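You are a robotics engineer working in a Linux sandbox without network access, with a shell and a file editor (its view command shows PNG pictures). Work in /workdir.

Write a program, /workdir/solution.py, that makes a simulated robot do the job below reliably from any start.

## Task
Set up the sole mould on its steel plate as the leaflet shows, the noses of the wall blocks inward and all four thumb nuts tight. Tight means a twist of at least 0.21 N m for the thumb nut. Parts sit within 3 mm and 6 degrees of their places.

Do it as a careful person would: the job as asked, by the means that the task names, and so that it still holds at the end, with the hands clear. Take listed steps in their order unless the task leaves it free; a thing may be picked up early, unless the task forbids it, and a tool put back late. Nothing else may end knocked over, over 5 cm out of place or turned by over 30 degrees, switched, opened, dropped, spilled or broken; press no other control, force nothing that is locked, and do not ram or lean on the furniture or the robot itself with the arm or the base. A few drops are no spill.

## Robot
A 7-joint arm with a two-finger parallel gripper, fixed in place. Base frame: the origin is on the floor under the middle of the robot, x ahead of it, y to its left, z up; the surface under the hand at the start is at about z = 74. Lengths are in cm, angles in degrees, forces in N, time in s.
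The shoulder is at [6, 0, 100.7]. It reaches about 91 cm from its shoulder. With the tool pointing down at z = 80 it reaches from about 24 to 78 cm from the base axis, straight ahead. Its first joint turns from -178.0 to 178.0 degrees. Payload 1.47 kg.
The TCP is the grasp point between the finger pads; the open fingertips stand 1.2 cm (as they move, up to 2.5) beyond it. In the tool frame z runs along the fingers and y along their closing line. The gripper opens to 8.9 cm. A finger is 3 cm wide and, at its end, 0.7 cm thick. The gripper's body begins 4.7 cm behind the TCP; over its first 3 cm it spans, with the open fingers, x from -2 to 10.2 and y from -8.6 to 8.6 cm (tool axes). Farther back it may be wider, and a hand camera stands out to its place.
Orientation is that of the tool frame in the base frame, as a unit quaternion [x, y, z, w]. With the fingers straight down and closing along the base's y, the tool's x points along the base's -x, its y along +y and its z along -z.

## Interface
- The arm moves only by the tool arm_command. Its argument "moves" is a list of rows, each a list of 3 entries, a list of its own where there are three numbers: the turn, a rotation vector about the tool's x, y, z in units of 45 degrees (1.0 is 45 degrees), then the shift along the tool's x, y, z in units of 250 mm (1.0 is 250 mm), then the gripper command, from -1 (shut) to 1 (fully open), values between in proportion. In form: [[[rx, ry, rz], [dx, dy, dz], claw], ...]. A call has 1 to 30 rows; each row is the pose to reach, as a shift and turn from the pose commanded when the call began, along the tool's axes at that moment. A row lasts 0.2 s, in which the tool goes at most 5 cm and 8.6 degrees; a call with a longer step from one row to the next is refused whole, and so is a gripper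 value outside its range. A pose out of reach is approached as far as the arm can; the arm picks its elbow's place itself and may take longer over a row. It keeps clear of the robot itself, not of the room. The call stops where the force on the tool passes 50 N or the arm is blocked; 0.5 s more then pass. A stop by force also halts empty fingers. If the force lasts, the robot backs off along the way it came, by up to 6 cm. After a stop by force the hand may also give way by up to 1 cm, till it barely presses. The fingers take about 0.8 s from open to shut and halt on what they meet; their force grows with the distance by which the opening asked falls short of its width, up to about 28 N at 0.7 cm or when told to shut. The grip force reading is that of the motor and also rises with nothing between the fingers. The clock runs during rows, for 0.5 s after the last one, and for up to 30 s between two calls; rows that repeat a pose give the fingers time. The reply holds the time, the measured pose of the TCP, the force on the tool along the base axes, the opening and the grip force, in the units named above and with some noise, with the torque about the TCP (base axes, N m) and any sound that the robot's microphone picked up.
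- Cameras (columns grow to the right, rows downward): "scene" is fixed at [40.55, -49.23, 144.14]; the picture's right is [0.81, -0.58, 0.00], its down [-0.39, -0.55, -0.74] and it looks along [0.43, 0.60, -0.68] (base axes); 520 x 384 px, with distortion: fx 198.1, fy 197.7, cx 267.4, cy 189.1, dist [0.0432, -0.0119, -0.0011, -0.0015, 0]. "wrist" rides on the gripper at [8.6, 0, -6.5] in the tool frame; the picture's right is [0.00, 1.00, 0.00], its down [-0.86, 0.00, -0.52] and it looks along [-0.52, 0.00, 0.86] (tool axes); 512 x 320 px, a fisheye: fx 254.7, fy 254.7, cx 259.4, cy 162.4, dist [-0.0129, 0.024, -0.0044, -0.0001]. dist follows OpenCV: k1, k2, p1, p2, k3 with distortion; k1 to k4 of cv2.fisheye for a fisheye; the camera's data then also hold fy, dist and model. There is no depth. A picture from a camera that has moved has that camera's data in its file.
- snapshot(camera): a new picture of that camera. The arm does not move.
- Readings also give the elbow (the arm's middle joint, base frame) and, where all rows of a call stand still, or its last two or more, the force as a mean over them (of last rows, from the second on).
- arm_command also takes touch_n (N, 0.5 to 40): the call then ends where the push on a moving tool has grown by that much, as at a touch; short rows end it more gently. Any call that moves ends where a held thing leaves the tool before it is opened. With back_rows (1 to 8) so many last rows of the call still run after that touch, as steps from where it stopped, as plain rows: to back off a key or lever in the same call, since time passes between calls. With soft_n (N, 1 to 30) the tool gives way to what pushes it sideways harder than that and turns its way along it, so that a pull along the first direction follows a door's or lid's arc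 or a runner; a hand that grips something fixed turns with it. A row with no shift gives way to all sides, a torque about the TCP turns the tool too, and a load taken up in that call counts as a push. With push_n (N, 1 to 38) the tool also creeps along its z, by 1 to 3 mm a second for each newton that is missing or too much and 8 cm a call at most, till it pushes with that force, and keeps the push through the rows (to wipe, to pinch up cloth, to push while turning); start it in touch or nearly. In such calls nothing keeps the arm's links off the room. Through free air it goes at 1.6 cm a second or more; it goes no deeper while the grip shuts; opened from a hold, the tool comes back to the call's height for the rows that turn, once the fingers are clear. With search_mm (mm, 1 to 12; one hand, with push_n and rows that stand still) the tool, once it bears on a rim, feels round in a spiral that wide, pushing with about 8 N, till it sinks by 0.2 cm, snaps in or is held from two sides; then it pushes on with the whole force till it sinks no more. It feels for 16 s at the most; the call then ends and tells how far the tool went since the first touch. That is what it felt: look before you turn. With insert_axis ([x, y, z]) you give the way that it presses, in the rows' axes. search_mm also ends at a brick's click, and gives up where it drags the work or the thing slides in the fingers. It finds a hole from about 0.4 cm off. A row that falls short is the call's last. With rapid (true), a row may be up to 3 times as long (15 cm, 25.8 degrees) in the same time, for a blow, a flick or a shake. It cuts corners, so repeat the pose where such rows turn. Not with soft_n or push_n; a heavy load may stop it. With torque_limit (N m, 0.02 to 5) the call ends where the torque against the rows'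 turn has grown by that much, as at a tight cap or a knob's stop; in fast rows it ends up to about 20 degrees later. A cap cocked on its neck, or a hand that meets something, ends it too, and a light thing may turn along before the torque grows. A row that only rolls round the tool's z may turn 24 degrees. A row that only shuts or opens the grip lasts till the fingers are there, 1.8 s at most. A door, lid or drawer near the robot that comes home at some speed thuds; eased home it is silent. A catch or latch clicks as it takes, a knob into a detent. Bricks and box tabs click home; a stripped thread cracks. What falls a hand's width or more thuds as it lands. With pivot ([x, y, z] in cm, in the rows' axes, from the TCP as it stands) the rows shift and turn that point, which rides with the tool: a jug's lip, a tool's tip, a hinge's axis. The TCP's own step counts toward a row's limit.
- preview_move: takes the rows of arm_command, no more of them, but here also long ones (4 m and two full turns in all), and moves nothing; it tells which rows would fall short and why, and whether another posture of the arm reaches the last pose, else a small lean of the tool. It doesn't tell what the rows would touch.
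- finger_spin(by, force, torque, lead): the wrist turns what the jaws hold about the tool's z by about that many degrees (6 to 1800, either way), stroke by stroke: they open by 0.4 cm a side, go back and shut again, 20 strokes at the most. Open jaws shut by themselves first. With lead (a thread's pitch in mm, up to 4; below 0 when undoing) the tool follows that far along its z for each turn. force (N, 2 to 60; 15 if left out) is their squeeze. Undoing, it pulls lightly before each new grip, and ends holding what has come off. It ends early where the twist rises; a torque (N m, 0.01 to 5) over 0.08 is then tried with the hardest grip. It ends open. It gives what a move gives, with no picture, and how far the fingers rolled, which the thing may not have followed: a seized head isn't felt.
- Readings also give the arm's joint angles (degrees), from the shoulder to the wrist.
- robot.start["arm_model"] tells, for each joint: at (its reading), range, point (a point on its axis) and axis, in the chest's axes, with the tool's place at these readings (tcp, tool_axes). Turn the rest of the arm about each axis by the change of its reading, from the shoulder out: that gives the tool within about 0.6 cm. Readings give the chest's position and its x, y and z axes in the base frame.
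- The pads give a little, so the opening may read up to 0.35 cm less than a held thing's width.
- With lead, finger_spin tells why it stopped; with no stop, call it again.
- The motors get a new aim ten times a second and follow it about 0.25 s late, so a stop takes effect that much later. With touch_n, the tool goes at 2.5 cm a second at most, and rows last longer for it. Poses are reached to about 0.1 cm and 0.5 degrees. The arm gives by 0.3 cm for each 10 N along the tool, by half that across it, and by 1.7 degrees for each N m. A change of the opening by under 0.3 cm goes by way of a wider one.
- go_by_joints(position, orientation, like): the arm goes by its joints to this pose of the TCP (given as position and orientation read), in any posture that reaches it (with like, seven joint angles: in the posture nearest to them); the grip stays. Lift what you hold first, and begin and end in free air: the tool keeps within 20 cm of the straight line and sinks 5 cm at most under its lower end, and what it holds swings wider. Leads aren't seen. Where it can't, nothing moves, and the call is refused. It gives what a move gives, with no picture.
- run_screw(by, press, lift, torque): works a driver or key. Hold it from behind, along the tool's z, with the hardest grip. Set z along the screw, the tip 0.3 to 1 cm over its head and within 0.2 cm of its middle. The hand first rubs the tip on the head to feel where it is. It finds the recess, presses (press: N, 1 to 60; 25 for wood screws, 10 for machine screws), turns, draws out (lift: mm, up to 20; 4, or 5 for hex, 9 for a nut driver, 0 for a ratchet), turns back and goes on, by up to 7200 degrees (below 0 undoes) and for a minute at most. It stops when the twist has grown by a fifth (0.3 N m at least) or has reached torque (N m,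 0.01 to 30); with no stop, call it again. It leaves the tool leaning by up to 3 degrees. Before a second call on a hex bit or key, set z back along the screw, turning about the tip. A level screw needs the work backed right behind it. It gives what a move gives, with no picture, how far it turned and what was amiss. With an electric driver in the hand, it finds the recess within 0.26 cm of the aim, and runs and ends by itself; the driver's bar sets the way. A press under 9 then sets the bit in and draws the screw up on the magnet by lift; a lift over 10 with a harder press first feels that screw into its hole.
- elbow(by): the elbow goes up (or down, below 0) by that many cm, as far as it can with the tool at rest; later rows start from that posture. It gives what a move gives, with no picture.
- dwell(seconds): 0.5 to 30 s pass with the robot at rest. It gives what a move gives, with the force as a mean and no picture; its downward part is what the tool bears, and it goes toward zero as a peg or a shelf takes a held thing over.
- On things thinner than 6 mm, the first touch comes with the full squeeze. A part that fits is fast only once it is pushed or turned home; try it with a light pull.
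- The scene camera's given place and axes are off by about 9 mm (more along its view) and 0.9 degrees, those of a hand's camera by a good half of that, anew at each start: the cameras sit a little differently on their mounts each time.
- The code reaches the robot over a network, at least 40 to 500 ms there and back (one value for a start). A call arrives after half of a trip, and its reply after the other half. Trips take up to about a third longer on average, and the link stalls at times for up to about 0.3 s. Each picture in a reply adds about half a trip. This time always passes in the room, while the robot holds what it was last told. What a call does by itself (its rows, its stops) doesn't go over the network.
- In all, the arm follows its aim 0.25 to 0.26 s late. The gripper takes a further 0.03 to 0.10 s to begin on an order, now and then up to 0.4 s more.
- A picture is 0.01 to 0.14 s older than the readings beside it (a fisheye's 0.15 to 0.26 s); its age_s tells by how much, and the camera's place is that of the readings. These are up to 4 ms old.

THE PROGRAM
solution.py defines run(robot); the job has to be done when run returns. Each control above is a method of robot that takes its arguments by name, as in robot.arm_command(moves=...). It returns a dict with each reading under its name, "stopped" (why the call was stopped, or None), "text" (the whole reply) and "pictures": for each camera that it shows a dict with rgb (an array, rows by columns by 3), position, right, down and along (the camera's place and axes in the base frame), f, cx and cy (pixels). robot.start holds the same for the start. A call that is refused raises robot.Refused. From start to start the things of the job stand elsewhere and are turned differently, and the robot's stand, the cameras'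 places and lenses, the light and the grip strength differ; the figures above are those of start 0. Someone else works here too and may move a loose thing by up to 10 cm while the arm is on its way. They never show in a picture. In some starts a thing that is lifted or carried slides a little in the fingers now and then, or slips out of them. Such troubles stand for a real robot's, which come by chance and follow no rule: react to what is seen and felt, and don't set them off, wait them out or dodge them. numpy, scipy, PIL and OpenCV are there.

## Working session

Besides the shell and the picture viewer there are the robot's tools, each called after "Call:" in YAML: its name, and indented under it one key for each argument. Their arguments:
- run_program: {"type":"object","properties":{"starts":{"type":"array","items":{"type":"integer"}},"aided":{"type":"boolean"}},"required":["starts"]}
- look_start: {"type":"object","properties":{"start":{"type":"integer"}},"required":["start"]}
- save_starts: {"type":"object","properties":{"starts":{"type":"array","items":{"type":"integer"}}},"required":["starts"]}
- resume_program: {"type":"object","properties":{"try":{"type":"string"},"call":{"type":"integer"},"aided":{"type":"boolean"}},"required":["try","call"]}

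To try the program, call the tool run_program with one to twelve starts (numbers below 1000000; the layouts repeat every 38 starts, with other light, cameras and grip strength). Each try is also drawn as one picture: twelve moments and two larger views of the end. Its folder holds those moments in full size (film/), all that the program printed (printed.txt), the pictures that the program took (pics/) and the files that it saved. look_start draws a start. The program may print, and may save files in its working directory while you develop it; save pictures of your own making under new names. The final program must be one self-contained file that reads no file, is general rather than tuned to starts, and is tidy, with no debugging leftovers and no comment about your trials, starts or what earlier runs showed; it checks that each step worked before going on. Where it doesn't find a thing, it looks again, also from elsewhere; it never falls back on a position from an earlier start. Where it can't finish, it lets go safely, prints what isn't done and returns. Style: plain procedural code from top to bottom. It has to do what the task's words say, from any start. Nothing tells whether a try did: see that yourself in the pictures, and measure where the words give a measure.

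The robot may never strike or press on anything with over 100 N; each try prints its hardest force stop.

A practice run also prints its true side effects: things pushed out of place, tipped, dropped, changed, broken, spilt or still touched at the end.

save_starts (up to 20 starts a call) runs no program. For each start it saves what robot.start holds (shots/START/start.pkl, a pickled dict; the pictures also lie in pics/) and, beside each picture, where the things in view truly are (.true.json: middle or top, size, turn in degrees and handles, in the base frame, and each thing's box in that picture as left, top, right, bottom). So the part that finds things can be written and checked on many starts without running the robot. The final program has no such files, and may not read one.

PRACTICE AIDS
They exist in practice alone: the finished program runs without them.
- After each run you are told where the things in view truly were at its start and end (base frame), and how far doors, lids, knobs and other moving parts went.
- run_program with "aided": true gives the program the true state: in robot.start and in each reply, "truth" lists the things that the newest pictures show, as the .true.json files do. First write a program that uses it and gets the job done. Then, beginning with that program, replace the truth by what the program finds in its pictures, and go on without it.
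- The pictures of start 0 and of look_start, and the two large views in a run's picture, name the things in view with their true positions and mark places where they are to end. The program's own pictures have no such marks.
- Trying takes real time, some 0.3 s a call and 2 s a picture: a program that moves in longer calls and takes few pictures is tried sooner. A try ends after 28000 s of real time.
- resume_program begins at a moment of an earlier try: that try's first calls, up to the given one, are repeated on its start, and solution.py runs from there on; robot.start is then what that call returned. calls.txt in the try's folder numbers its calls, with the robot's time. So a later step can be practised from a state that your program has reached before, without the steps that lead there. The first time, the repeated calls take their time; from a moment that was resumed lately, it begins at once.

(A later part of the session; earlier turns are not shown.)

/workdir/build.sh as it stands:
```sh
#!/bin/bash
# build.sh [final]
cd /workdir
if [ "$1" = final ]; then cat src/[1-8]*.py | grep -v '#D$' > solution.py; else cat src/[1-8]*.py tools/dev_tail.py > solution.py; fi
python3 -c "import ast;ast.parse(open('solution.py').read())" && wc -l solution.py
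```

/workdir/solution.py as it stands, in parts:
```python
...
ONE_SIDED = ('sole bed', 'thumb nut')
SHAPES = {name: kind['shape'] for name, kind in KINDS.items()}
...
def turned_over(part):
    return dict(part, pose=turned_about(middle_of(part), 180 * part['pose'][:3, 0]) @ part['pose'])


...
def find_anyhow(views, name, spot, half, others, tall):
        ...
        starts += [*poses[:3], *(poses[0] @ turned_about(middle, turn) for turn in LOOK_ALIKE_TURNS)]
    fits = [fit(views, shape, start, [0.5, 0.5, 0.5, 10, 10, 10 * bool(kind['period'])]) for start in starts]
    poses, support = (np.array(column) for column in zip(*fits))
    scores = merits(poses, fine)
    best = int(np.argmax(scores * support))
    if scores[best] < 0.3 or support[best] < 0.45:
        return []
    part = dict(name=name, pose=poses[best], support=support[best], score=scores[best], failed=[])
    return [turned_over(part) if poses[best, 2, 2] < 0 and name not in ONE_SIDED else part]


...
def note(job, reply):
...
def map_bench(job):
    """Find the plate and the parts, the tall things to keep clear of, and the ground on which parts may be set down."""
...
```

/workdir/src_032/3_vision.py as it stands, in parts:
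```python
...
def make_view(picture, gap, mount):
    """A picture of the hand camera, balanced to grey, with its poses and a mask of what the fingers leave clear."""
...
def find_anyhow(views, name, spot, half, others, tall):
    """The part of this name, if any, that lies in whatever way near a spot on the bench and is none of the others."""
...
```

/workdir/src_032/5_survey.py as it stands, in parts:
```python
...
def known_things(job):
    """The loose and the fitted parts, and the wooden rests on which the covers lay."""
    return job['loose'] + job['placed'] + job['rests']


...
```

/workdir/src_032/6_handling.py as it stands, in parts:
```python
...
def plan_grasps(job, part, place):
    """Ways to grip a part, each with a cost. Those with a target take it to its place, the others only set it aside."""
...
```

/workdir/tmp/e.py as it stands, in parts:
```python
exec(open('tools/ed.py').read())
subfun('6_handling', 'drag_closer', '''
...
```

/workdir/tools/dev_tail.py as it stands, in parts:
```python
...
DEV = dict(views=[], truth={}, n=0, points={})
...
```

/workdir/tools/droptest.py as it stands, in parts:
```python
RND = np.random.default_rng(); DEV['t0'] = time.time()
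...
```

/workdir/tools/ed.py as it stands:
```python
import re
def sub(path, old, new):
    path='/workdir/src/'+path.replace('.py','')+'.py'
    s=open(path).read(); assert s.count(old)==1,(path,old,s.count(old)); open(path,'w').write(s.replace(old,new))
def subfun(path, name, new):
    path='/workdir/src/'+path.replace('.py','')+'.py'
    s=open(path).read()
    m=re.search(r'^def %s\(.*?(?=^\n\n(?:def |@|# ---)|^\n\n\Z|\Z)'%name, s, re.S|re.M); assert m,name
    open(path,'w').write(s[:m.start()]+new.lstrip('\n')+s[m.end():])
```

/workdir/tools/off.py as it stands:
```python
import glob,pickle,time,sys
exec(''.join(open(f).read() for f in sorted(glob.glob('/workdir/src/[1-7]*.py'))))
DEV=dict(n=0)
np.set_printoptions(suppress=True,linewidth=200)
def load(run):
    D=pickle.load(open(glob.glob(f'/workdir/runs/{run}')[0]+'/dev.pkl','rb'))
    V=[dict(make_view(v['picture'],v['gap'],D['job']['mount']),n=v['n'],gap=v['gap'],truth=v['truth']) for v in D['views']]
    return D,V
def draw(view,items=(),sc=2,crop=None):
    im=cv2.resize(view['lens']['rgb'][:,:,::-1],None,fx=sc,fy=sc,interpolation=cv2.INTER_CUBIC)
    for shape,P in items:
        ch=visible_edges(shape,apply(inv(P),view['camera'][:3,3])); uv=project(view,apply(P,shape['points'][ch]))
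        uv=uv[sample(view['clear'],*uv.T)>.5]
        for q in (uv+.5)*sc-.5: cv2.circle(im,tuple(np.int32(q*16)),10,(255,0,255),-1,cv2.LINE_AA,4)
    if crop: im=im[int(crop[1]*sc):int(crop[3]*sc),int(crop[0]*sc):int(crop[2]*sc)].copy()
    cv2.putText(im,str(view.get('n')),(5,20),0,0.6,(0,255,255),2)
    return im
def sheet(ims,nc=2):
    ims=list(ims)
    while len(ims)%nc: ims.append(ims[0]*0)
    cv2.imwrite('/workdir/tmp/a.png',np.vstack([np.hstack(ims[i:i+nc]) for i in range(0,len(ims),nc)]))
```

View /workdir/runs/034_start26/film.png

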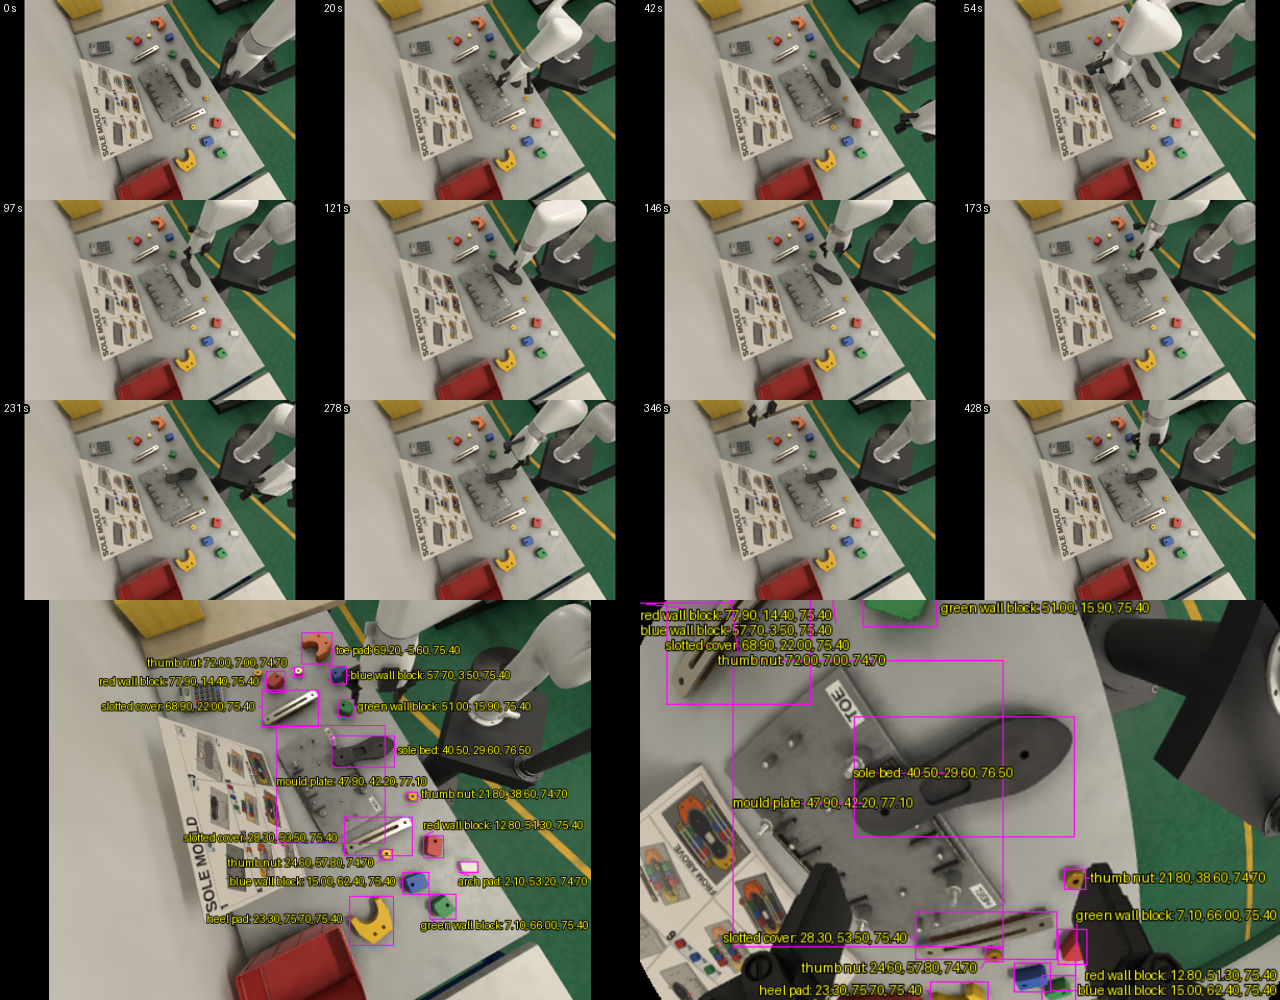

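View /workdir/tmp/ends_034.png

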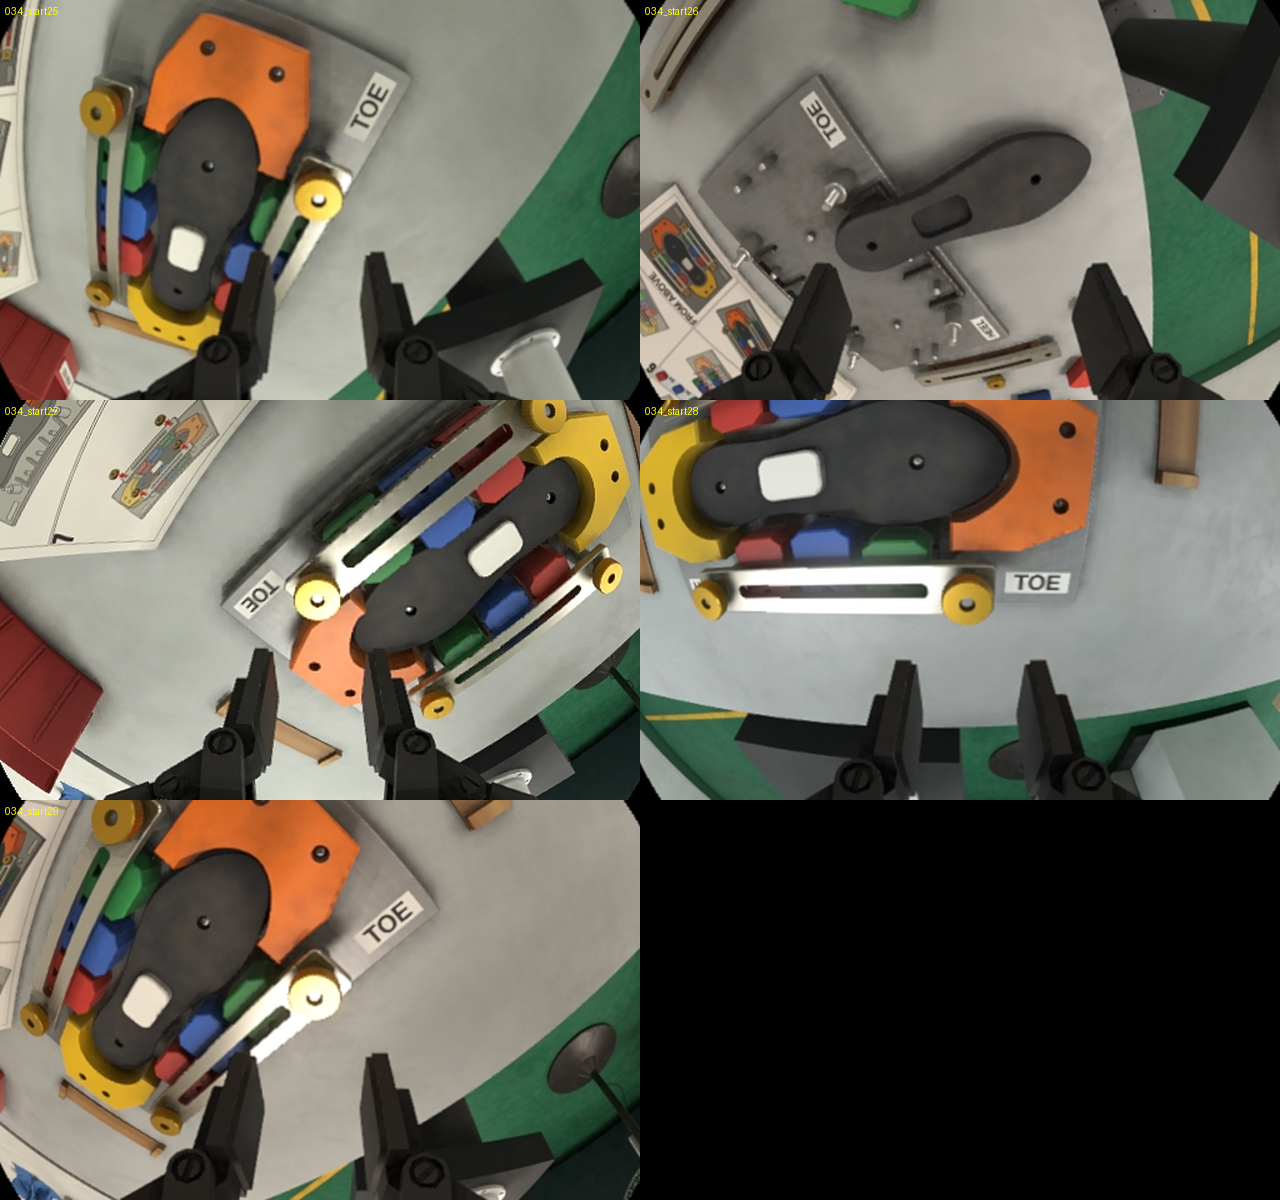

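```bash
cd /workdir; cp solution.py tmp/final_033.py; ./build.sh; echo "DEV['leave']=15" >> solution.py; python3 - <<'E'
from PIL import Image, ImageDraw
ns='058 060 067 074 088 095 104 111 114 116 119 123'.split()
W=Image.new('RGB',(512*3,320*4))
for i,n in enumerate(ns):
    im=Image.open(f'/workdir/runs/034_start26/pics/{n}_wrist.png').convert('RGB'); ImageDraw.Draw(im).text((5,5),n,fill='yellow'); W.paste(im,(512*(i%3),320*(i//3)))
W.save('/workdir/tmp/b.png')
E
```

```text
1547 solution.py
```

View /workdir/tmp/b.png

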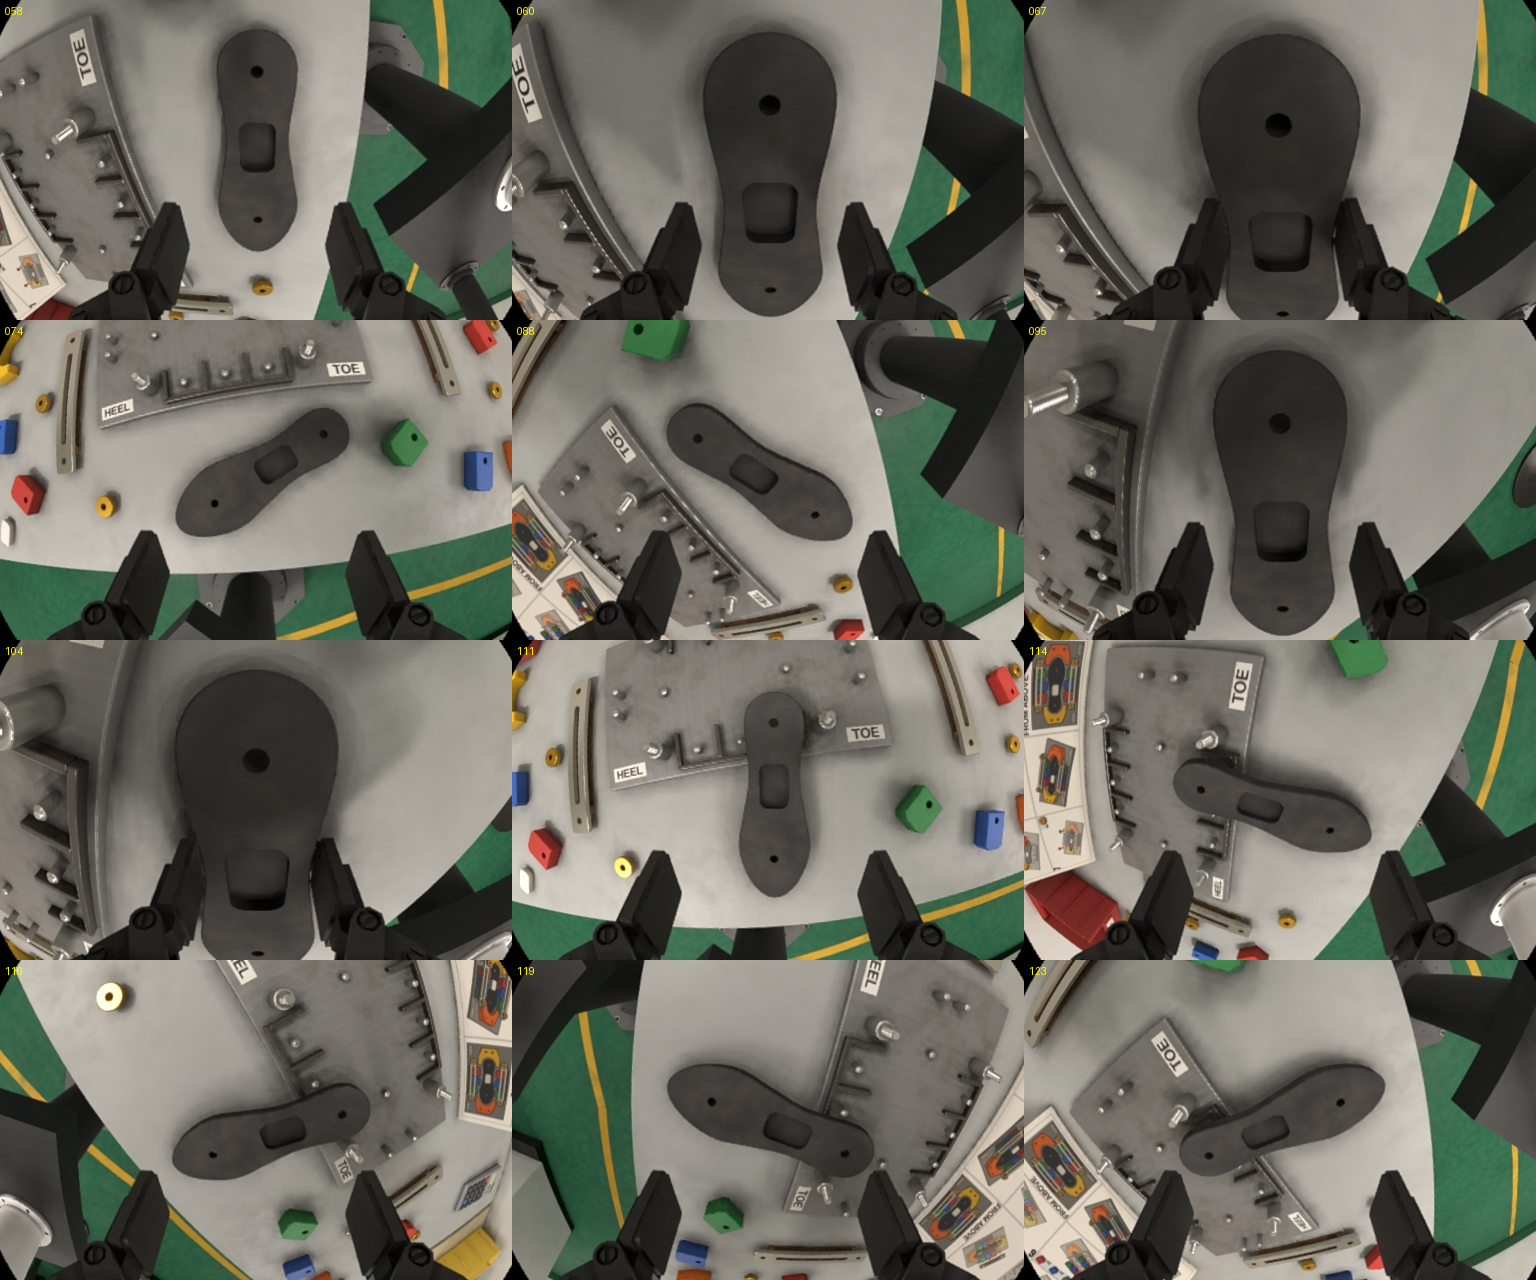

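Call:
run_program:
  starts: [26]
  aided: true

```text
start 26: the program ran to its end; ended at 125 s after 67 calls; force stops 0; side effects: none; picture: runs/035_start26/film.png
truly, at the start (base frame, cm): mould plate middle [47.9, 42.2, 77.1], turned -40.0 degrees; sole bed middle [35.5, 24.8, 74.6], turned 133.0 degrees; arch pad middle [2.1, 53.2, 74.7], turned -161.0 degrees; heel pad middle [23.3, 75.7, 75.4], turned -36.0 degrees; toe pad middle [69.2, -5.6, 75.4], turned -119.0 degrees; red wall block middle [77.9, 14.4, 75.4], turned 163.0 degrees; blue wall block middle [57.7, 3.5, 75.4], turned -48.0 degrees; green wall block middle [51.0, 15.9, 75.4], turned -92.0 degrees; slotted cover middle [68.9, 22.0, 75.4], turned 53.0 degrees; red wall block middle [12.8, 51.3, 75.4], turned -173.0 degrees; blue wall block middle [15.0, 62.4, 75.4], turned -50.0 degrees; green wall block middle [7.1, 66.0, 75.4], turned 141.0 degrees; slotted cover middle [28.3, 53.5, 75.4], turned 44.0 degrees; thumb nut middle [21.8, 38.6, 74.7], turned -170.0 degrees; thumb nut middle [24.6, 57.8, 74.7], turned 49.0 degrees; thumb nut middle [72.0, 7.0, 74.7], turned -12.0 degrees
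truly, at the end (base frame, cm): mould plate middle [47.9, 42.2, 77.1], turned -40.0 degrees; sole bed middle [47.9, 42.1, 76.0], turned -41.0 degrees; arch pad middle [2.1, 53.2, 74.7], turned -161.0 degrees; heel pad middle [23.3, 75.7, 75.4], turned -36.0 degrees; toe pad middle [69.2, -5.6, 75.4], turned -119.0 degrees; red wall block middle [77.9, 14.4, 75.4], turned 163.0 degrees; green wall block middle [51.0, 15.9, 75.4], turned -92.0 degrees; slotted cover middle [68.9, 22.0, 75.4], turned 53.0 degrees; red wall block middle [12.8, 51.3, 75.4], turned -173.0 degrees; blue wall block middle [15.0, 62.4, 75.4], turned -50.0 degrees; green wall block middle [7.1, 66.0, 75.4], turned 141.0 degrees; slotted cover middle [28.3, 53.5, 75.4], turned 44.0 degrees; thumb nut middle [21.8, 38.6, 74.7], turned -170.0 degrees; thumb nut middle [24.6, 57.8, 74.7], turned 49.0 degrees; thumb nut middle [72.0, 7.0, 74.7], turned -12.0 degrees; thumb nut middle [85.1, 12.7, 74.7], turned 64.0 degrees
Stopped: dev stop. Not fitted: arch pad, heel pad, toe pad, red wall block, red wall block, blue wall block, blue wall block, green wall block, green wall block, slotted cover, slotted cover, thumb nu
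real 98 s, cpu 34 s, 67 calls
```

```bash
cd /workdir; grep -v untwine runs/035_start26/log.txt | cut -c1-220
```

```text
PLATE [ 47.9  41.9  75.4   0.    0.  -40. ] 0.859613
PLATE [ 47.84  42.16  75.43   0.     0.   -40.48] 0.6089161 [np.float64(0.81), np.float64(0.46)] [ 0.21  0.26 -0.29  0.59 -0.12  0.06]
LOOSE [('sole ', 0.8, 0.97), ('blue ', 0.75, 0.97), ('thumb', 0.77, 0.93), ('red w', 0.72, 0.99), ('toe p', 0.77, 0.92), ('blue ', 0.73, 0.96), ('thumb', 0.76, 0.91), ('slott', 0.74, 0.93), ('heel ', 0.82, 0.82), ('green
sole bed [35.5 24.9 74. ] r 38.6 tilt 0 ((-2.7, 0, 0), 0, 0, 0, 0) 0.2 direct 44
   measure [-0.03  0.02  0.01] [0.92] 47 TRUE [-0.   0.  -0.1] yaw -0 tilt 0
   measure [ 0.02  0.04 -0.08] [0.85] 49 TRUE [-0.1 -0.  -0.1] yaw -0 tilt 0
   at grasp [ 0.13  0.06 -0.05 -0.05 -0.11  0.12] None
   held [ 0.1   0.04 -0.01 -0.05 -0.11 -0.16] 0.81 54 5.58 5.21 TRUE [ 0.1 -0.1 -0. ] yaw -0 tilt 0
   hold 0.33 [0.01 2.43] 0.62 59 5.52 TRUE [-0.1 -0.   0.2] yaw -1 tilt 3
   hover [-0.06 -0.01  1.36 -0.06 -0.14  0.04]
   down [-0.    0.07  0.09  0.22  0.08  0.04] [-0.4, 1.7, 1.4] 63
   placed [ 0.07 -0.01 -0.04  0.71 -0.57 -0.28] 0.89 66 TRUE [ 0.1 -0.  -0.1] yaw -1 tilt 0
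Traceback (most recent call last):
  File "solution.py", line 1488, in run
    checkpoint(job)  #D
    ~~~~~~~~~~^^^^^
  File "solution.py", line 1547, in checkpoint
    if len(job['to do']) <= DEV.get('leave', 0): raise SystemError('dev stop')
                                                 ^^^^^^^^^^^^^^^^^^^^^^^^^^^^^
SystemError: dev stop
Stopped: dev stop. Not fitted: arch pad, heel pad, toe pad, red wall block, red wall block, blue wall block, blue wall block, green wall block, green wall block, slotted cover, slotted cover, thumb nut, thumb nut, thumb 
```

```bash
cd /workdir; cat runs/034_start26/pics/119_wrist.json; cat >> tools/off.py <<'E'

def pics(run,ns,mount,gap=8.9):
    import json
    out=[]
    for n in ns:
        f='/workdir/runs/%s/pics/%03d_wrist'%(run,n)
        p=json.load(open(f+'.json')); p['rgb']=cv2.imread(f+'.png')[:,:,::-1].copy()
        p.setdefault('f',p.get('fx'))
        out.append(dict(make_view(p,gap,mount),n=n,gap=gap))
    return out
E
cat > tmp/s26.py <<'E'
exec(open('/workdir/tools/off.py').read())
D,V=load('035_start26'); job=D['points'][44]
print(V[0]['lens'].keys())
A=pics('034_start26',[111,114,116],job['mount']); B=pics('034_start26',[119,121,123],job['mount'])
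job['loose']=[p for p in job['loose'] if p['name']!='sole bed']
for k in range(4):
    for views,half in((A,16),(B,3)):
        f=find_anyhow(views,'sole bed',np.array([40.5,29.6,74.03]),(half,half),known_things(job),job['tall'])
        print(f[0]['pose'][2,2], len(plan_grasps(job,f[0],job['plate'])))
E
python3 tmp/s26.py
```

```text
{"position": [29.31, 35.73, 97.47], "right": [0.4915, 0.8709, 0.0052], "down": [0.743, -0.4224, 0.5192], "along": [0.4543, -0.2514, -0.8546], "f": 254.7, "cx": 259.4, "cy": 162.4, "fy": 254.7, "dist": [-0.0129, 0.024, -0.0044, -0.0001], "model": "fisheye", "age_s": 0.201}dict_keys(['position', 'right', 'down', 'along', 'f', 'cx', 'cy', 'fy', 'dist', 'model', 'age_s', 'rgb'])
   ANYHOW sole bed [ 40.3  29.6  77.1 -58.8 158.9  -3. ] tilt 11 0.69 0.92 13
-0.9824008451374978 0
   ANYHOW sole bed [ 40.3  29.6  77.1 -58.7 158.9  -3.3] tilt 11 0.71 0.85 13
-0.9821464849407388 0
   ANYHOW sole bed [ 40.3  29.6  77.1 -58.8 158.9  -3. ] tilt 11 0.69 0.92 6
-0.982421310207121 0
   ANYHOW sole bed [ 40.3  29.6  77.1 -58.7 158.9  -3.3] tilt 11 0.71 0.85 6
-0.9821244560455544 0
   ANYHOW sole bed [ 40.3  29.6  77.1 -58.8 158.9  -3. ] tilt 11 0.69 0.92 13
-0.9824188526686187 0
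   ANYHOW sole bed [ 40.3  29.6  77.1 -58.7 158.9  -3.3] tilt 11 0.71 0.85 6
-0.9821281251656822 0
   ANYHOW sole bed [ 40.3  29.6  77.1 -58.8 158.9  -3. ] tilt 11 0.69 0.93 13
-0.9824050667436374 0
   ANYHOW sole bed [ 40.3  29.6  77.1 -58.7 158.9  -3.3] tilt 11 0.71 0.85 13
-0.9821405677303294 0
```

```bash
cd /workdir; ls tools; cat tools/droptest.py; echo ------; cat tools/inject.py; echo -----
```

```text
base.py
check.py
cont.py
core.py
dev_tail.py
drag_closer_old.py
dragtest.py
droptest.py
dsum.py
ed.py
ends.py
exp.sh
far.py
farfetch.py
flip.py
half.py
inject.py
leantest.py
log.py
mont.py
off.py
pics.py
show.py
twist.py
twist2.py
vis.py

RND = np.random.default_rng(); DEV['t0'] = time.time()
class Again(Exception): pass
_lower_into = lower_into
def drop(job, part, target):
    start = job['tool'] @ job['held']
    a, b = to_polar(start @ DOWN), to_polar(target @ DOWN)
    share = RND.uniform(0.1, 0.95)
    radius, bearing = np.clip(a[0] + (b[0] - a[0]) * share + RND.uniform(-4, 4), 45, 66), a[1] + (b[1] - a[1]) * share + RND.uniform(-14, 14)
    polar = to_polar(job['tool']); polar[:2] = radius, bearing; polar[3] = RND.uniform(-100, 100); polar[4:] = 0
    tool = from_polar(polar)
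    tool = turned_about(tool[:3, 3], tool[:3, 1] * RND.uniform(-40, 40)) @ tool
    if strain(job, pose(z=5) @ tool, FULL_SPAN) > 3: tool = from_polar(polar)
    mid = tool @ job['held']
    way = pose(yaw=bearing + RND.choice([-70, 70]))[:3, 0]
    pts = apply(mid, SHAPES[part['name']]['points'])
    ahead = np.vstack([pts, pts + 6 * way])
    mid[2, 3] += job['plate'][2, 3] + np.interp(beside_plate(job, ahead).min(), (4, 10), (6.7, 3.5)) + RND.uniform(0, 1) - pts[:, 2].min()
    carry(job, part, mid)
    held, job['held'] = job['held'], None
    job['opening'] = min(FULL_GAP, job['reading']['finger_gap'] + 1)
    v = RND.uniform(0.5, 2.5) * way
    command(job, [raised(pose(*v * k) @ job['tool'], 0) for k in (1, 2, 3, 3)])
    job['held'] = held
    print('INJECT', part['name'], DEV['n'], 'real', round(time.time() - DEV['t0']))
    part['pose'] = mid
    look_for_dropped(job, part)
    raise Again
def lower_into(job, part, target):
    if not DEV.get('dropping'): return _lower_into(job, part, target)
    print('UPRIGHT IN HAND', part['name'], true_offset(part['name'], job['tool'] @ job['held']))
    DEV['count'] += 1
    if DEV['count'] > DEV['drops']:
        set_aside(job, part, target); raise Again
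    drop(job, part, target)
_search_bench = search_bench
def search_bench(job, name, shift):
    if not DEV.get('dropping'): return _search_bench(job, name, shift)
    print('WOULD SEARCH', name)
def _run(robot):
    job = dict(robot=robot, mount=np.eye(4), opening=FULL_GAP, inner=np.inf, held=None, loose=[], placed=[], rests=[], tall=np.zeros((0, 3)))
    job['to do'] = [(name, place) for name, kind in KINDS.items() for place in kind['places']]
    DEV['J'] = job; note(job, robot.start); map_bench(job)
    for _ in range(DEV['first']):
        name, place = job['to do'][0]
        part = fit_part(job, name, job['plate'] @ place)
        job['loose'] = [other for other in job['loose'] if other is not part]; job['placed'].append(part); job['to do'].pop(0)
    DEV['dropping'] = True; todo = job['to do']; dead = []
    while time.time() - DEV['t0'] < DEV['limit']:
        name = RND.choice(DEV['names'])
        same = [p for p in job['loose'] if p['name'] == name]
        if not same: continue
        mine = same[RND.integers(len(same))]; others = [p for p in same if p is not mine]
        job['loose'] = [p for p in job['loose'] if not any(p is o for o in others)]; job['placed'] += others
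        places = [s for s in todo if s[0] == name]; job['to do'] = [places[RND.integers(len(places))]]
        DEV['count'] = 0; print('=====', name); checkpoint(job)
        while DEV['count'] <= DEV['drops'] and time.time() - DEV['t0'] < DEV['limit']:
            try:
                fit_part(job, name, job['plate'] @ job['to do'][0][1]); print('FELL IN PLACE'); break
            except Again: checkpoint(job)
            except GiveUp as e:
                print('FAILED', e, DEV['n']); checkpoint(job); withdraw(job)
                job['placed'] += [p for p in job['loose'] if p['name'] == name]; job['loose'] = [p for p in job['loose'] if p['name'] != name]
                break
        job['placed'] = [p for p in job['placed'] if not any(p is o for o in others)]; job['loose'] += others
    withdraw(job); print('end')
DEV.update(first=4, drops=3, limit=2700, names=['thumb nut'] * 3 + ['red wall block', 'blue wall block', 'green wall block'])
def turn_number():
    for k in range(99):
        try: os.mkdir(f'/tmp/turn_{TAG}_{k}'); return k
        except FileExistsError: pass
        except Exception: return int(RND.integers(5))
------

RND = np.random.default_rng(); DEV['t0'] = time.time(); DEV['drops'] = {}
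_carry = carry
def carry(job, part, target):
    step = len(job['to do']); start = job['tool'] @ job['held']
    p = DEV.get('p_nut', 0.75) if part['name'] == 'thumb nut' else DEV.get('p_other', 0.3)
    if time.time() - DEV['t0'] > 3000: raise SystemError('dev time')
    if step in DEV['drops'] or beside_plate(job, target[:3, 3]) > 0: return _carry(job, part, target)
    DEV['drops'][step] = 0
    if RND.random() > p or time.time() - DEV['t0'] > 2500: return _carry(job, part, target)
    way = (target - start)[:3, 3] * [1, 1, 0]
    mid = pose(*way * RND.uniform(0, 0.9)) @ start
    mid = turned_about(mid[:3, 3], job['tool'][:3, 1] * RND.uniform(-30, 30) * min(1, 5 / KINDS[part['name']]['shape']['radius'])) @ mid
    pts = apply(mid, KINDS[part['name']]['shape']['points'])
    ahead = np.vstack([pts, pts + 8 * way / norm(way)])
    mid[2, 3] += job['plate'][2, 3] + np.interp(beside_plate(job, ahead).min(), (4, 10), (6.2, 3)) + RND.uniform(0, 1.5) - pts[:, 2].min()
    _carry(job, part, mid)
    held, job['held'] = job['held'], None
    job['opening'] = min(FULL_GAP, job['reading']['finger_gap'] + 1)
    v = RND.uniform(1, 3.5) * way / norm(way)
    command(job, [raised(pose(*v * k) @ job['tool'], 0) for k in (1, 2, 3, 3)])
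    job['held'] = held
    print('INJECT', part['name'], DEV['n'])
    raise Slipped
-----
```

```bash
cd /workdir; python3 - <<'E'
exec(open('tools/ed.py').read())
sub('3_vision', """    return [turned_over(part) if poses[best, 2, 2] < 0 and name not in ONE_SIDED else part]
""", """    # Only a nut's edges tell which side is up; those of the sole bed's pocket are too faint for that.
    return [turned_over(part) if poses[best, 2, 2] < 0 and name != 'thumb nut' else part]
""")
s=open('tools/droptest.py').read()
s=s.replace("RND.uniform(-40, 40))","RND.uniform(-35, 35) * min(1, 5 / SHAPES[part['name']]['radius']))")
s=s.replace("note(job, robot.start); map_bench(job)\n","note(job, robot.start); map_bench(job)\n    DEV.update(min(CONFIG, key=lambda c: abs(c['y'] - job['plate'][1, 3])))\n")
s=s.replace("share = RND.uniform(0.1, 0.95)","share = RND.uniform(0.35, 1.0)")
s=s.replace("45, 66)","38, 66)")
s=s.replace("""    DEV['dropping'] = True; todo""","""    if not DEV['first']: job['rests'] = job['rests']
    DEV['dropping'] = True; todo""")
s=s.replace("        if not same: continue\n","        if not any(p['name'] in DEV['names'] for p in job['loose']): break\n        if not same: continue\n")
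open('tools/droptest.py','w').write(s)
E
python3 tmp/s26.py | head -4
./build.sh; cat tools/droptest.py >> solution.py; cat >> solution.py <<'E'
DEV.update(limit=1900)
CONFIG = [dict(y=42.2, first=0, drops=4, names=['sole bed']), dict(y=-1.0, first=0, drops=4, names=['sole bed']),
          dict(y=-16.0, first=1, drops=3, names=['arch pad', 'heel pad', 'toe pad']), dict(y=30.8, first=2, drops=3, names=['heel pad', 'toe pad']),
          dict(y=-6.0, first=10, drops=4, names=['slotted cover'])]
E
cat tools/dsum.py
```

```text
dict_keys(['position', 'right', 'down', 'along', 'f', 'cx', 'cy', 'fy', 'dist', 'model', 'age_s', 'rgb'])
   ANYHOW sole bed [ 40.3  29.6  77.1 -58.8 158.9  -3. ] tilt 11 0.69 0.92 6
0.9823579791668313 146
   ANYHOW sole bed [ 40.3  29.6  77.1 -58.7 158.9  -3.3] tilt 11 0.71 0.85 13
1548 solution.py
import sys,re,glob
for f in sorted(glob.glob(f'/workdir/runs/{sys.argv[1]}_*/log.txt')):
    print('##',f.split('/')[-2]); line=''
    for l in open(f):
        l=l.rstrip()
        if l.startswith('INJECT'): print(line); w=l.split(); line='%s@%s:'%(w[1][:3],w[-3])
        elif 'FOUND' in l:
            m=re.search(r'tilt (\d+) ([\d.]+) (\d+)(.*)',l); t=re.search(r'TRUE \[(.*?)\].*tilt (\d+)',l)
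            line+=' [%s|%s'%(m[1],m[2])+(' T%s e%.1f]'%(t[2],sum(float(x)**2 for x in t[1].split())**.5) if t else ']')
        elif re.search(r' (fetch|direct) \d+$',l): m=re.search(r'([-\d.]+) (fetch|direct) (\d+)$',l); line+=' %s%s'%(m[2][0],m[1].split('.')[0])
        elif 'NO GRIP' in l: line+=' NOGRIP'
        elif 'set down' in l: line+=' set%s'%re.search(r'\] (\d+) \[',l)[1]
        elif l.startswith('UPRIGHT'): t=re.search(r'tilt (\d+)',l); line+=' OK%s'%(t[1] if t else '')
        elif l.startswith(('FAILED','WOULD','FELL','Traceback')): line+=' '+l[:60]
        elif 'STOP' in l and 'left the tool' in l: line+=' SLIP'
        elif l.startswith('====='): line+=' //'
    print(line)
```

Call:
run_program:
  starts: [26,21,23,25,28]
  aided: true

```text
start 26: the program ran to its end; ended at 1164 s after 557 calls; force stops 0; side effects: none; picture: runs/036_start26/film.png
truly, at the start (base frame, cm): mould plate middle [47.9, 42.2, 77.1], turned -40.0 degrees; sole bed middle [35.5, 24.8, 74.6], turned 133.0 degrees; arch pad middle [2.1, 53.2, 74.7], turned -161.0 degrees; heel pad middle [23.3, 75.7, 75.4], turned -36.0 degrees; toe pad middle [69.2, -5.6, 75.4], turned -119.0 degrees; red wall block middle [77.9, 14.4, 75.4], turned 163.0 degrees; blue wall block middle [57.7, 3.5, 75.4], turned -48.0 degrees; green wall block middle [51.0, 15.9, 75.4], turned -92.0 degrees; slotted cover middle [68.9, 22.0, 75.4], turned 53.0 degrees; red wall block middle [12.8, 51.3, 75.4], turned -173.0 degrees; blue wall block middle [15.0, 62.4, 75.4], turned -50.0 degrees; green wall block middle [7.1, 66.0, 75.4], turned 141.0 degrees; slotted cover middle [28.3, 53.5, 75.4], turned 44.0 degrees; thumb nut middle [21.8, 38.6, 74.7], turned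 -170.0 degrees; thumb nut middle [24.6, 57.8, 74.7], turned 49.0 degrees; thumb nut middle [72.0, 7.0, 74.7], turned -12.0 degrees
truly, at the end (base frame, cm): mould plate middle [47.9, 42.2, 77.1], turned -40.0 degrees; sole bed middle [50.0, 27.9, 78.3], turned 51.0 degrees; arch pad middle [2.1, 53.2, 74.7], turned -161.0 degrees; heel pad middle [23.3, 75.7, 75.4], turned -36.0 degrees; toe pad middle [69.2, -5.6, 75.4], turned -119.0 degrees; red wall block middle [77.9, 14.4, 75.4], turned 163.0 degrees; blue wall block middle [57.7, 3.5, 75.4], turned -48.0 degrees; green wall block middle [51.0, 15.9, 75.4], turned -92.0 degrees; slotted cover middle [68.9, 22.0, 75.4], turned 53.0 degrees; red wall block middle [12.8, 51.3, 75.4], turned -173.0 degrees; blue wall block middle [15.0, 62.4, 75.4], turned -50.0 degrees; green wall block middle [7.1, 66.0, 75.4], turned 141.0 degrees; slotted cover middle [28.3, 53.4, 75.4], turned 44.0 degrees; thumb nut middle [21.8, 38.6, 74.7], turned -170.0 degrees; thumb nut middle [24.6, 57.8, 74.7], turned 49.0 degrees; thumb nut middle [72.0, 7.0, 74.7], turned -12.0 degrees
end
real 1144 s, cpu 380 s, 557 calls

start 21: the program ran to its end; ended at 1755 s after 761 calls; force stops 0; side effects: none; picture: runs/036_start21/film.png
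truly, at the start (base frame, cm): mould plate middle [52.7, -1.0, 77.1], turned 106.0 degrees; sole bed middle [29.2, -2.7, 74.6], turned 92.0 degrees; arch pad middle [30.3, 12.7, 74.7], turned 62.0 degrees; heel pad middle [57.9, 36.6, 75.4], turned -57.0 degrees; toe pad middle [61.3, -38.6, 75.4], turned 10.0 degrees; red wall block middle [39.8, -28.5, 75.4], turned 173.0 degrees; blue wall block middle [45.6, -38.0, 75.4], turned 175.0 degrees; green wall block middle [29.7, -40.4, 75.4], turned -102.0 degrees; slotted cover middle [56.0, -25.8, 75.4], turned 12.0 degrees; red wall block middle [28.3, 32.0, 75.4], turned -93.0 degrees; blue wall block middle [45.9, 43.1, 75.4], turned -103.0 degrees; green wall block middle [35.7, 37.2, 75.4], turned 91.0 degrees; slotted cover middle [47.6, 25.9, 75.4], turned -1.0 degrees; thumb nut middle [48.0, 35.1, 74.7], turned 53.0 degrees; thumb nut middle [35.0, 46.7, 74.7], turned 130.0 degrees; thumb nut middle [39.2, -42.9, 74.7], turned -50.0 degrees
truly, at the end (base frame, cm): mould plate middle [52.7, -1.0, 77.1], turned 106.0 degrees; sole bed middle [56.7, -0.2, 78.4], turned -70.0 degrees; arch pad middle [30.3, 12.7, 74.7], turned 62.0 degrees; heel pad middle [57.9, 36.6, 75.4], turned -57.0 degrees; toe pad middle [61.3, -38.6, 75.4], turned 11.0 degrees; red wall block middle [39.8, -28.5, 75.4], turned 173.0 degrees; blue wall block middle [45.6, -38.2, 75.4], turned 175.0 degrees; green wall block middle [29.7, -40.4, 75.4], turned -102.0 degrees; slotted cover middle [56.0, -25.3, 74.9], turned 12.0 degrees; red wall block middle [28.3, 32.0, 75.4], turned -93.0 degrees; blue wall block middle [45.9, 43.1, 75.4], turned -103.0 degrees; green wall block middle [35.7, 37.2, 75.4], turned 91.0 degrees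; slotted cover middle [47.6, 25.9, 75.4], turned -1.0 degrees; thumb nut middle [48.0, 35.1, 74.7], turned 53.0 degrees; thumb nut middle [35.0, 46.7, 74.7], turned 130.0 degrees; thumb nut middle [39.2, -42.9, 74.7], turned -50.0 degrees
end
real 1688 s, cpu 569 s, 761 calls

start 23: the program ran to its end; ended at 2107 s after 1119 calls; force stops 0; side effects: none; picture: runs/036_start23/film.png
truly, at the start (base frame, cm): mould plate middle [50.3, -16.0, 77.1], turned -95.0 degrees; sole bed middle [33.2, -16.0, 74.6], turned 91.0 degrees; arch pad middle [28.4, 14.1, 74.7], turned -83.0 degrees; heel pad middle [51.2, 22.0, 75.4], turned -21.0 degrees; toe pad middle [61.4, -52.2, 75.4], turned 52.0 degrees; red wall block middle [41.5, -50.1, 75.4], turned 180.0 degrees; blue wall block middle [42.5, -60.1, 75.4], turned 36.0 degrees; green wall block middle [33.6, -54.4, 75.4], turned -53.0 degrees; slotted cover middle [48.5, -38.9, 75.4], turned -11.0 degrees; red wall block middle [65.3, 9.3, 75.4], turned 131.0 degrees; blue wall block middle [35.1, 30.4, 75.4], turned -61.0 degrees; green wall block middle [62.1, 17.6, 75.4], turned -58.0 degrees; slotted cover middle [46.8, 9.6, 75.4], turned -15.0 degrees; thumb nut middle [33.9, 20.8, 74.7], turned -144.0 degrees; thumb nut middle [34.7, -1.3, 74.7], turned -108.0 degrees; thumb nut middle [25.4, -11.2, 74.7], turned 99.0 degrees
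truly, at the end (base frame, cm): mould plate middle [50.3, -16.0, 77.1], turned -95.0 degrees; sole bed middle [50.2, -15.9, 76.0], turned -95.0 degrees; arch pad middle [33.9, -32.2, 74.7], turned 100.0 degrees; heel pad middle [50.6, 19.2, 75.4], turned -94.0 degrees; toe pad middle [47.4, -37.1, 77.2], turned -176.0 degrees; red wall block middle [41.5, -50.1, 75.4], turned 180.0 degrees; blue wall block middle [42.5, -60.1, 75.4], turned 36.0 degrees; green wall block middle [33.6, -54.4, 75.4], turned -53.0 degrees; slotted cover middle [49.0, -36.5, 75.4], turned -8.0 degrees; red wall block middle [65.3, 9.3, 75.4], turned 131.0 degrees; blue wall block middle [35.1, 30.4, 75.4], turned -61.0 degrees; green wall block middle [62.1, 17.6, 75.4], turned -58.0 degrees; slotted cover middle [46.8, 9.1, 75.4], turned -16.0 degrees; thumb nut middle [33.9, 20.8, 74.7], turned -144.0 degrees; thumb nut middle [34.7, -1.3, 74.7], turned -108.0 degrees; thumb nut middle [25.4, -11.2, 74.7], turned 99.0 degrees
end
real 1904 s, cpu 500 s, 1119 calls

start 25: the program ran to its end; ended at 2309 s after 1106 calls; force stops 0; side effects: none; picture: runs/036_start25/film.png
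truly, at the start (base frame, cm): mould plate middle [46.4, 30.8, 77.1], turned -45.0 degrees; sole bed middle [39.1, 13.7, 74.6], turned -36.0 degrees; arch pad middle [16.3, 45.2, 74.7], turned -75.0 degrees; heel pad middle [25.4, 65.3, 75.4], turned 157.0 degrees; toe pad middle [80.2, 11.2, 75.4], turned 76.0 degrees; red wall block middle [56.6, -2.9, 75.4], turned 22.0 degrees; blue wall block middle [59.8, -11.3, 75.4], turned -7.0 degrees; green wall block middle [67.7, -7.4, 75.4], turned 95.0 degrees; slotted cover middle [67.3, 14.2, 75.4], turned 40.0 degrees; red wall block middle [6.9, 63.7, 75.4], turned 179.0 degrees; blue wall block middle [21.5, 54.5, 75.4], turned 33.0 degrees; green wall block middle [10.3, 53.5, 75.4], turned 166.0 degrees; slotted cover middle [33.1, 50.6, 75.4], turned 56.0 degrees; thumb nut middle [33.4, 60.9, 74.7], turned 134.0 degrees; thumb nut middle [21.3, 39.3, 74.7], turned 44.0 degrees; thumb nut middle [64.4, 33.4, 74.7], turned -159.0 degrees
truly, at the end (base frame, cm): mould plate middle [46.4, 30.8, 77.1], turned -45.0 degrees; sole bed middle [46.4, 30.8, 76.0], turned -45.0 degrees; arch pad middle [45.1, 32.0, 76.6], turned 136.0 degrees; heel pad middle [43.2, 35.4, 78.1], turned -40.0 degrees; toe pad middle [71.0, 2.6, 75.4], turned 91.0 degrees; red wall block middle [56.6, -2.9, 75.4], turned 22.0 degrees; blue wall block middle [59.8, -11.3, 75.4], turned -7.0 degrees; green wall block middle [67.7, -7.4, 75.4], turned 95.0 degrees; slotted cover middle [67.7, 14.2, 75.4], turned 42.0 degrees; red wall block middle [6.8, 63.8, 75.4], turned 176.0 degrees; blue wall block middle [21.6, 54.4, 75.4], turned 33.0 degrees; green wall block middle [9.7, 53.2, 75.4], turned 172.0 degrees; slotted cover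 middle [32.9, 50.8, 75.4], turned 58.0 degrees; thumb nut middle [33.4, 60.9, 74.7], turned 134.0 degrees; thumb nut middle [21.3, 39.3, 74.7], turned 44.0 degrees; thumb nut middle [64.2, 33.7, 74.7], turned -167.0 degrees
end
real 1968 s, cpu 466 s, 1106 calls

start 28: the program ran to its end; ended at 2189 s after 916 calls; force stops 0; side effects: none; picture: runs/036_start28/film.png
truly, at the start (base frame, cm): mould plate middle [50.4, -6.0, 77.1], turned -92.0 degrees; sole bed middle [30.9, 3.1, 74.6], turned 86.0 degrees; arch pad middle [32.6, 21.9, 74.7], turned -137.0 degrees; heel pad middle [57.1, 36.6, 75.4], turned -134.0 degrees; toe pad middle [63.9, -49.3, 75.4], turned 112.0 degrees; red wall block middle [38.8, -43.6, 75.4], turned -87.0 degrees; blue wall block middle [50.8, -40.0, 75.4], turned -178.0 degrees; green wall block middle [48.5, -48.5, 75.4], turned 179.0 degrees; slotted cover middle [57.1, -29.7, 75.4], turned 2.0 degrees; red wall block middle [46.9, 30.3, 75.4], turned 2.0 degrees; blue wall block middle [37.5, 33.3, 75.4], turned -174.0 degrees; green wall block middle [29.3, 31.2, 75.4], turned -99.0 degrees; slotted cover middle [50.2, 18.8, 75.4], turned -10.0 degrees; thumb nut middle [37.3, 45.1, 74.7], turned 51.0 degrees; thumb nut middle [25.5, 21.9, 74.7], turned 57.0 degrees; thumb nut middle [37.8, -36.6, 74.7], turned -28.0 degrees
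truly, at the end (base frame, cm): mould plate middle [50.4, -6.0, 77.1], turned -92.0 degrees; sole bed middle [50.4, -6.0, 76.0], turned -92.0 degrees; arch pad middle [50.4, -4.1, 76.6], turned 87.0 degrees; heel pad middle [50.8, 5.8, 76.8], turned -91.0 degrees; toe pad middle [49.9, -17.7, 76.8], turned -91.0 degrees; red wall block middle [44.4, -1.1, 76.8], turned 88.0 degrees; blue wall block middle [56.5, -6.1, 76.8], turned -94.0 degrees; green wall block middle [56.7, -10.8, 76.8], turned -91.0 degrees; slotted cover middle [57.8, -32.8, 74.4], turned -171.0 degrees; red wall block middle [56.7, -1.6, 76.8], turned -93.0 degrees; blue wall block middle [44.3, -5.8, 76.8], turned 86.0 degrees; green wall block middle [43.7, -10.4, 76.8], turned 88.0 degrees; slotted cover middle [62.4, -50.6, 74.6], turned 105.0 degrees; thumb nut middle [37.3, 45.1, 74.7], turned 51.0 degrees; thumb nut middle [25.5, 21.9, 74.7], turned 57.0 degrees; thumb nut middle [37.8, -36.6, 74.7], turned -28.0 degrees
end
real 1938 s, cpu 467 s, 916 calls
```

```bash
cd /workdir; for d in runs/036_*; do echo == $d; grep -c INJECT $d/log.txt; grep -c UPRIGHT $d/log.txt; grep -E 'FAILED|FELL|Error|SLIPPED.*left' $d/log.txt | cut -c1-200; done
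```

```text
== runs/036_start21
12
14
   SLIPPED [-7.6 -1.2  6.4] 401 stopped in row 3: the held thing left the tool; the commanded pose is now the measured one
   SLIPPED [-0.1 -5.   6.4] 744 stopped in row 4: the held thing left the tool; the commanded pose is now the measured one
FAILED the sole bed cannot be gripped where it lies 759
== runs/036_start23
18
23
   SLIPPED [26.3 -0.7  6.7] 587 stopped in row 4: the held thing left the tool; the commanded pose is now the measured one
== runs/036_start25
17
22
== runs/036_start26
9
12
   SLIPPED [-9.1 -9.   7.8] 483 stopped in row 9: the held thing left the tool; the commanded pose is now the measured one
   SLIPPED [  2.3 -17.6   4.7] 511 stopped in row 3: the held thing left the tool; the commanded pose is now the measured one
FAILED the sole bed cannot be gripped where it lies 555
== runs/036_start28
11
13
FAILED the slotted cover cannot be gripped where it lies 438
```

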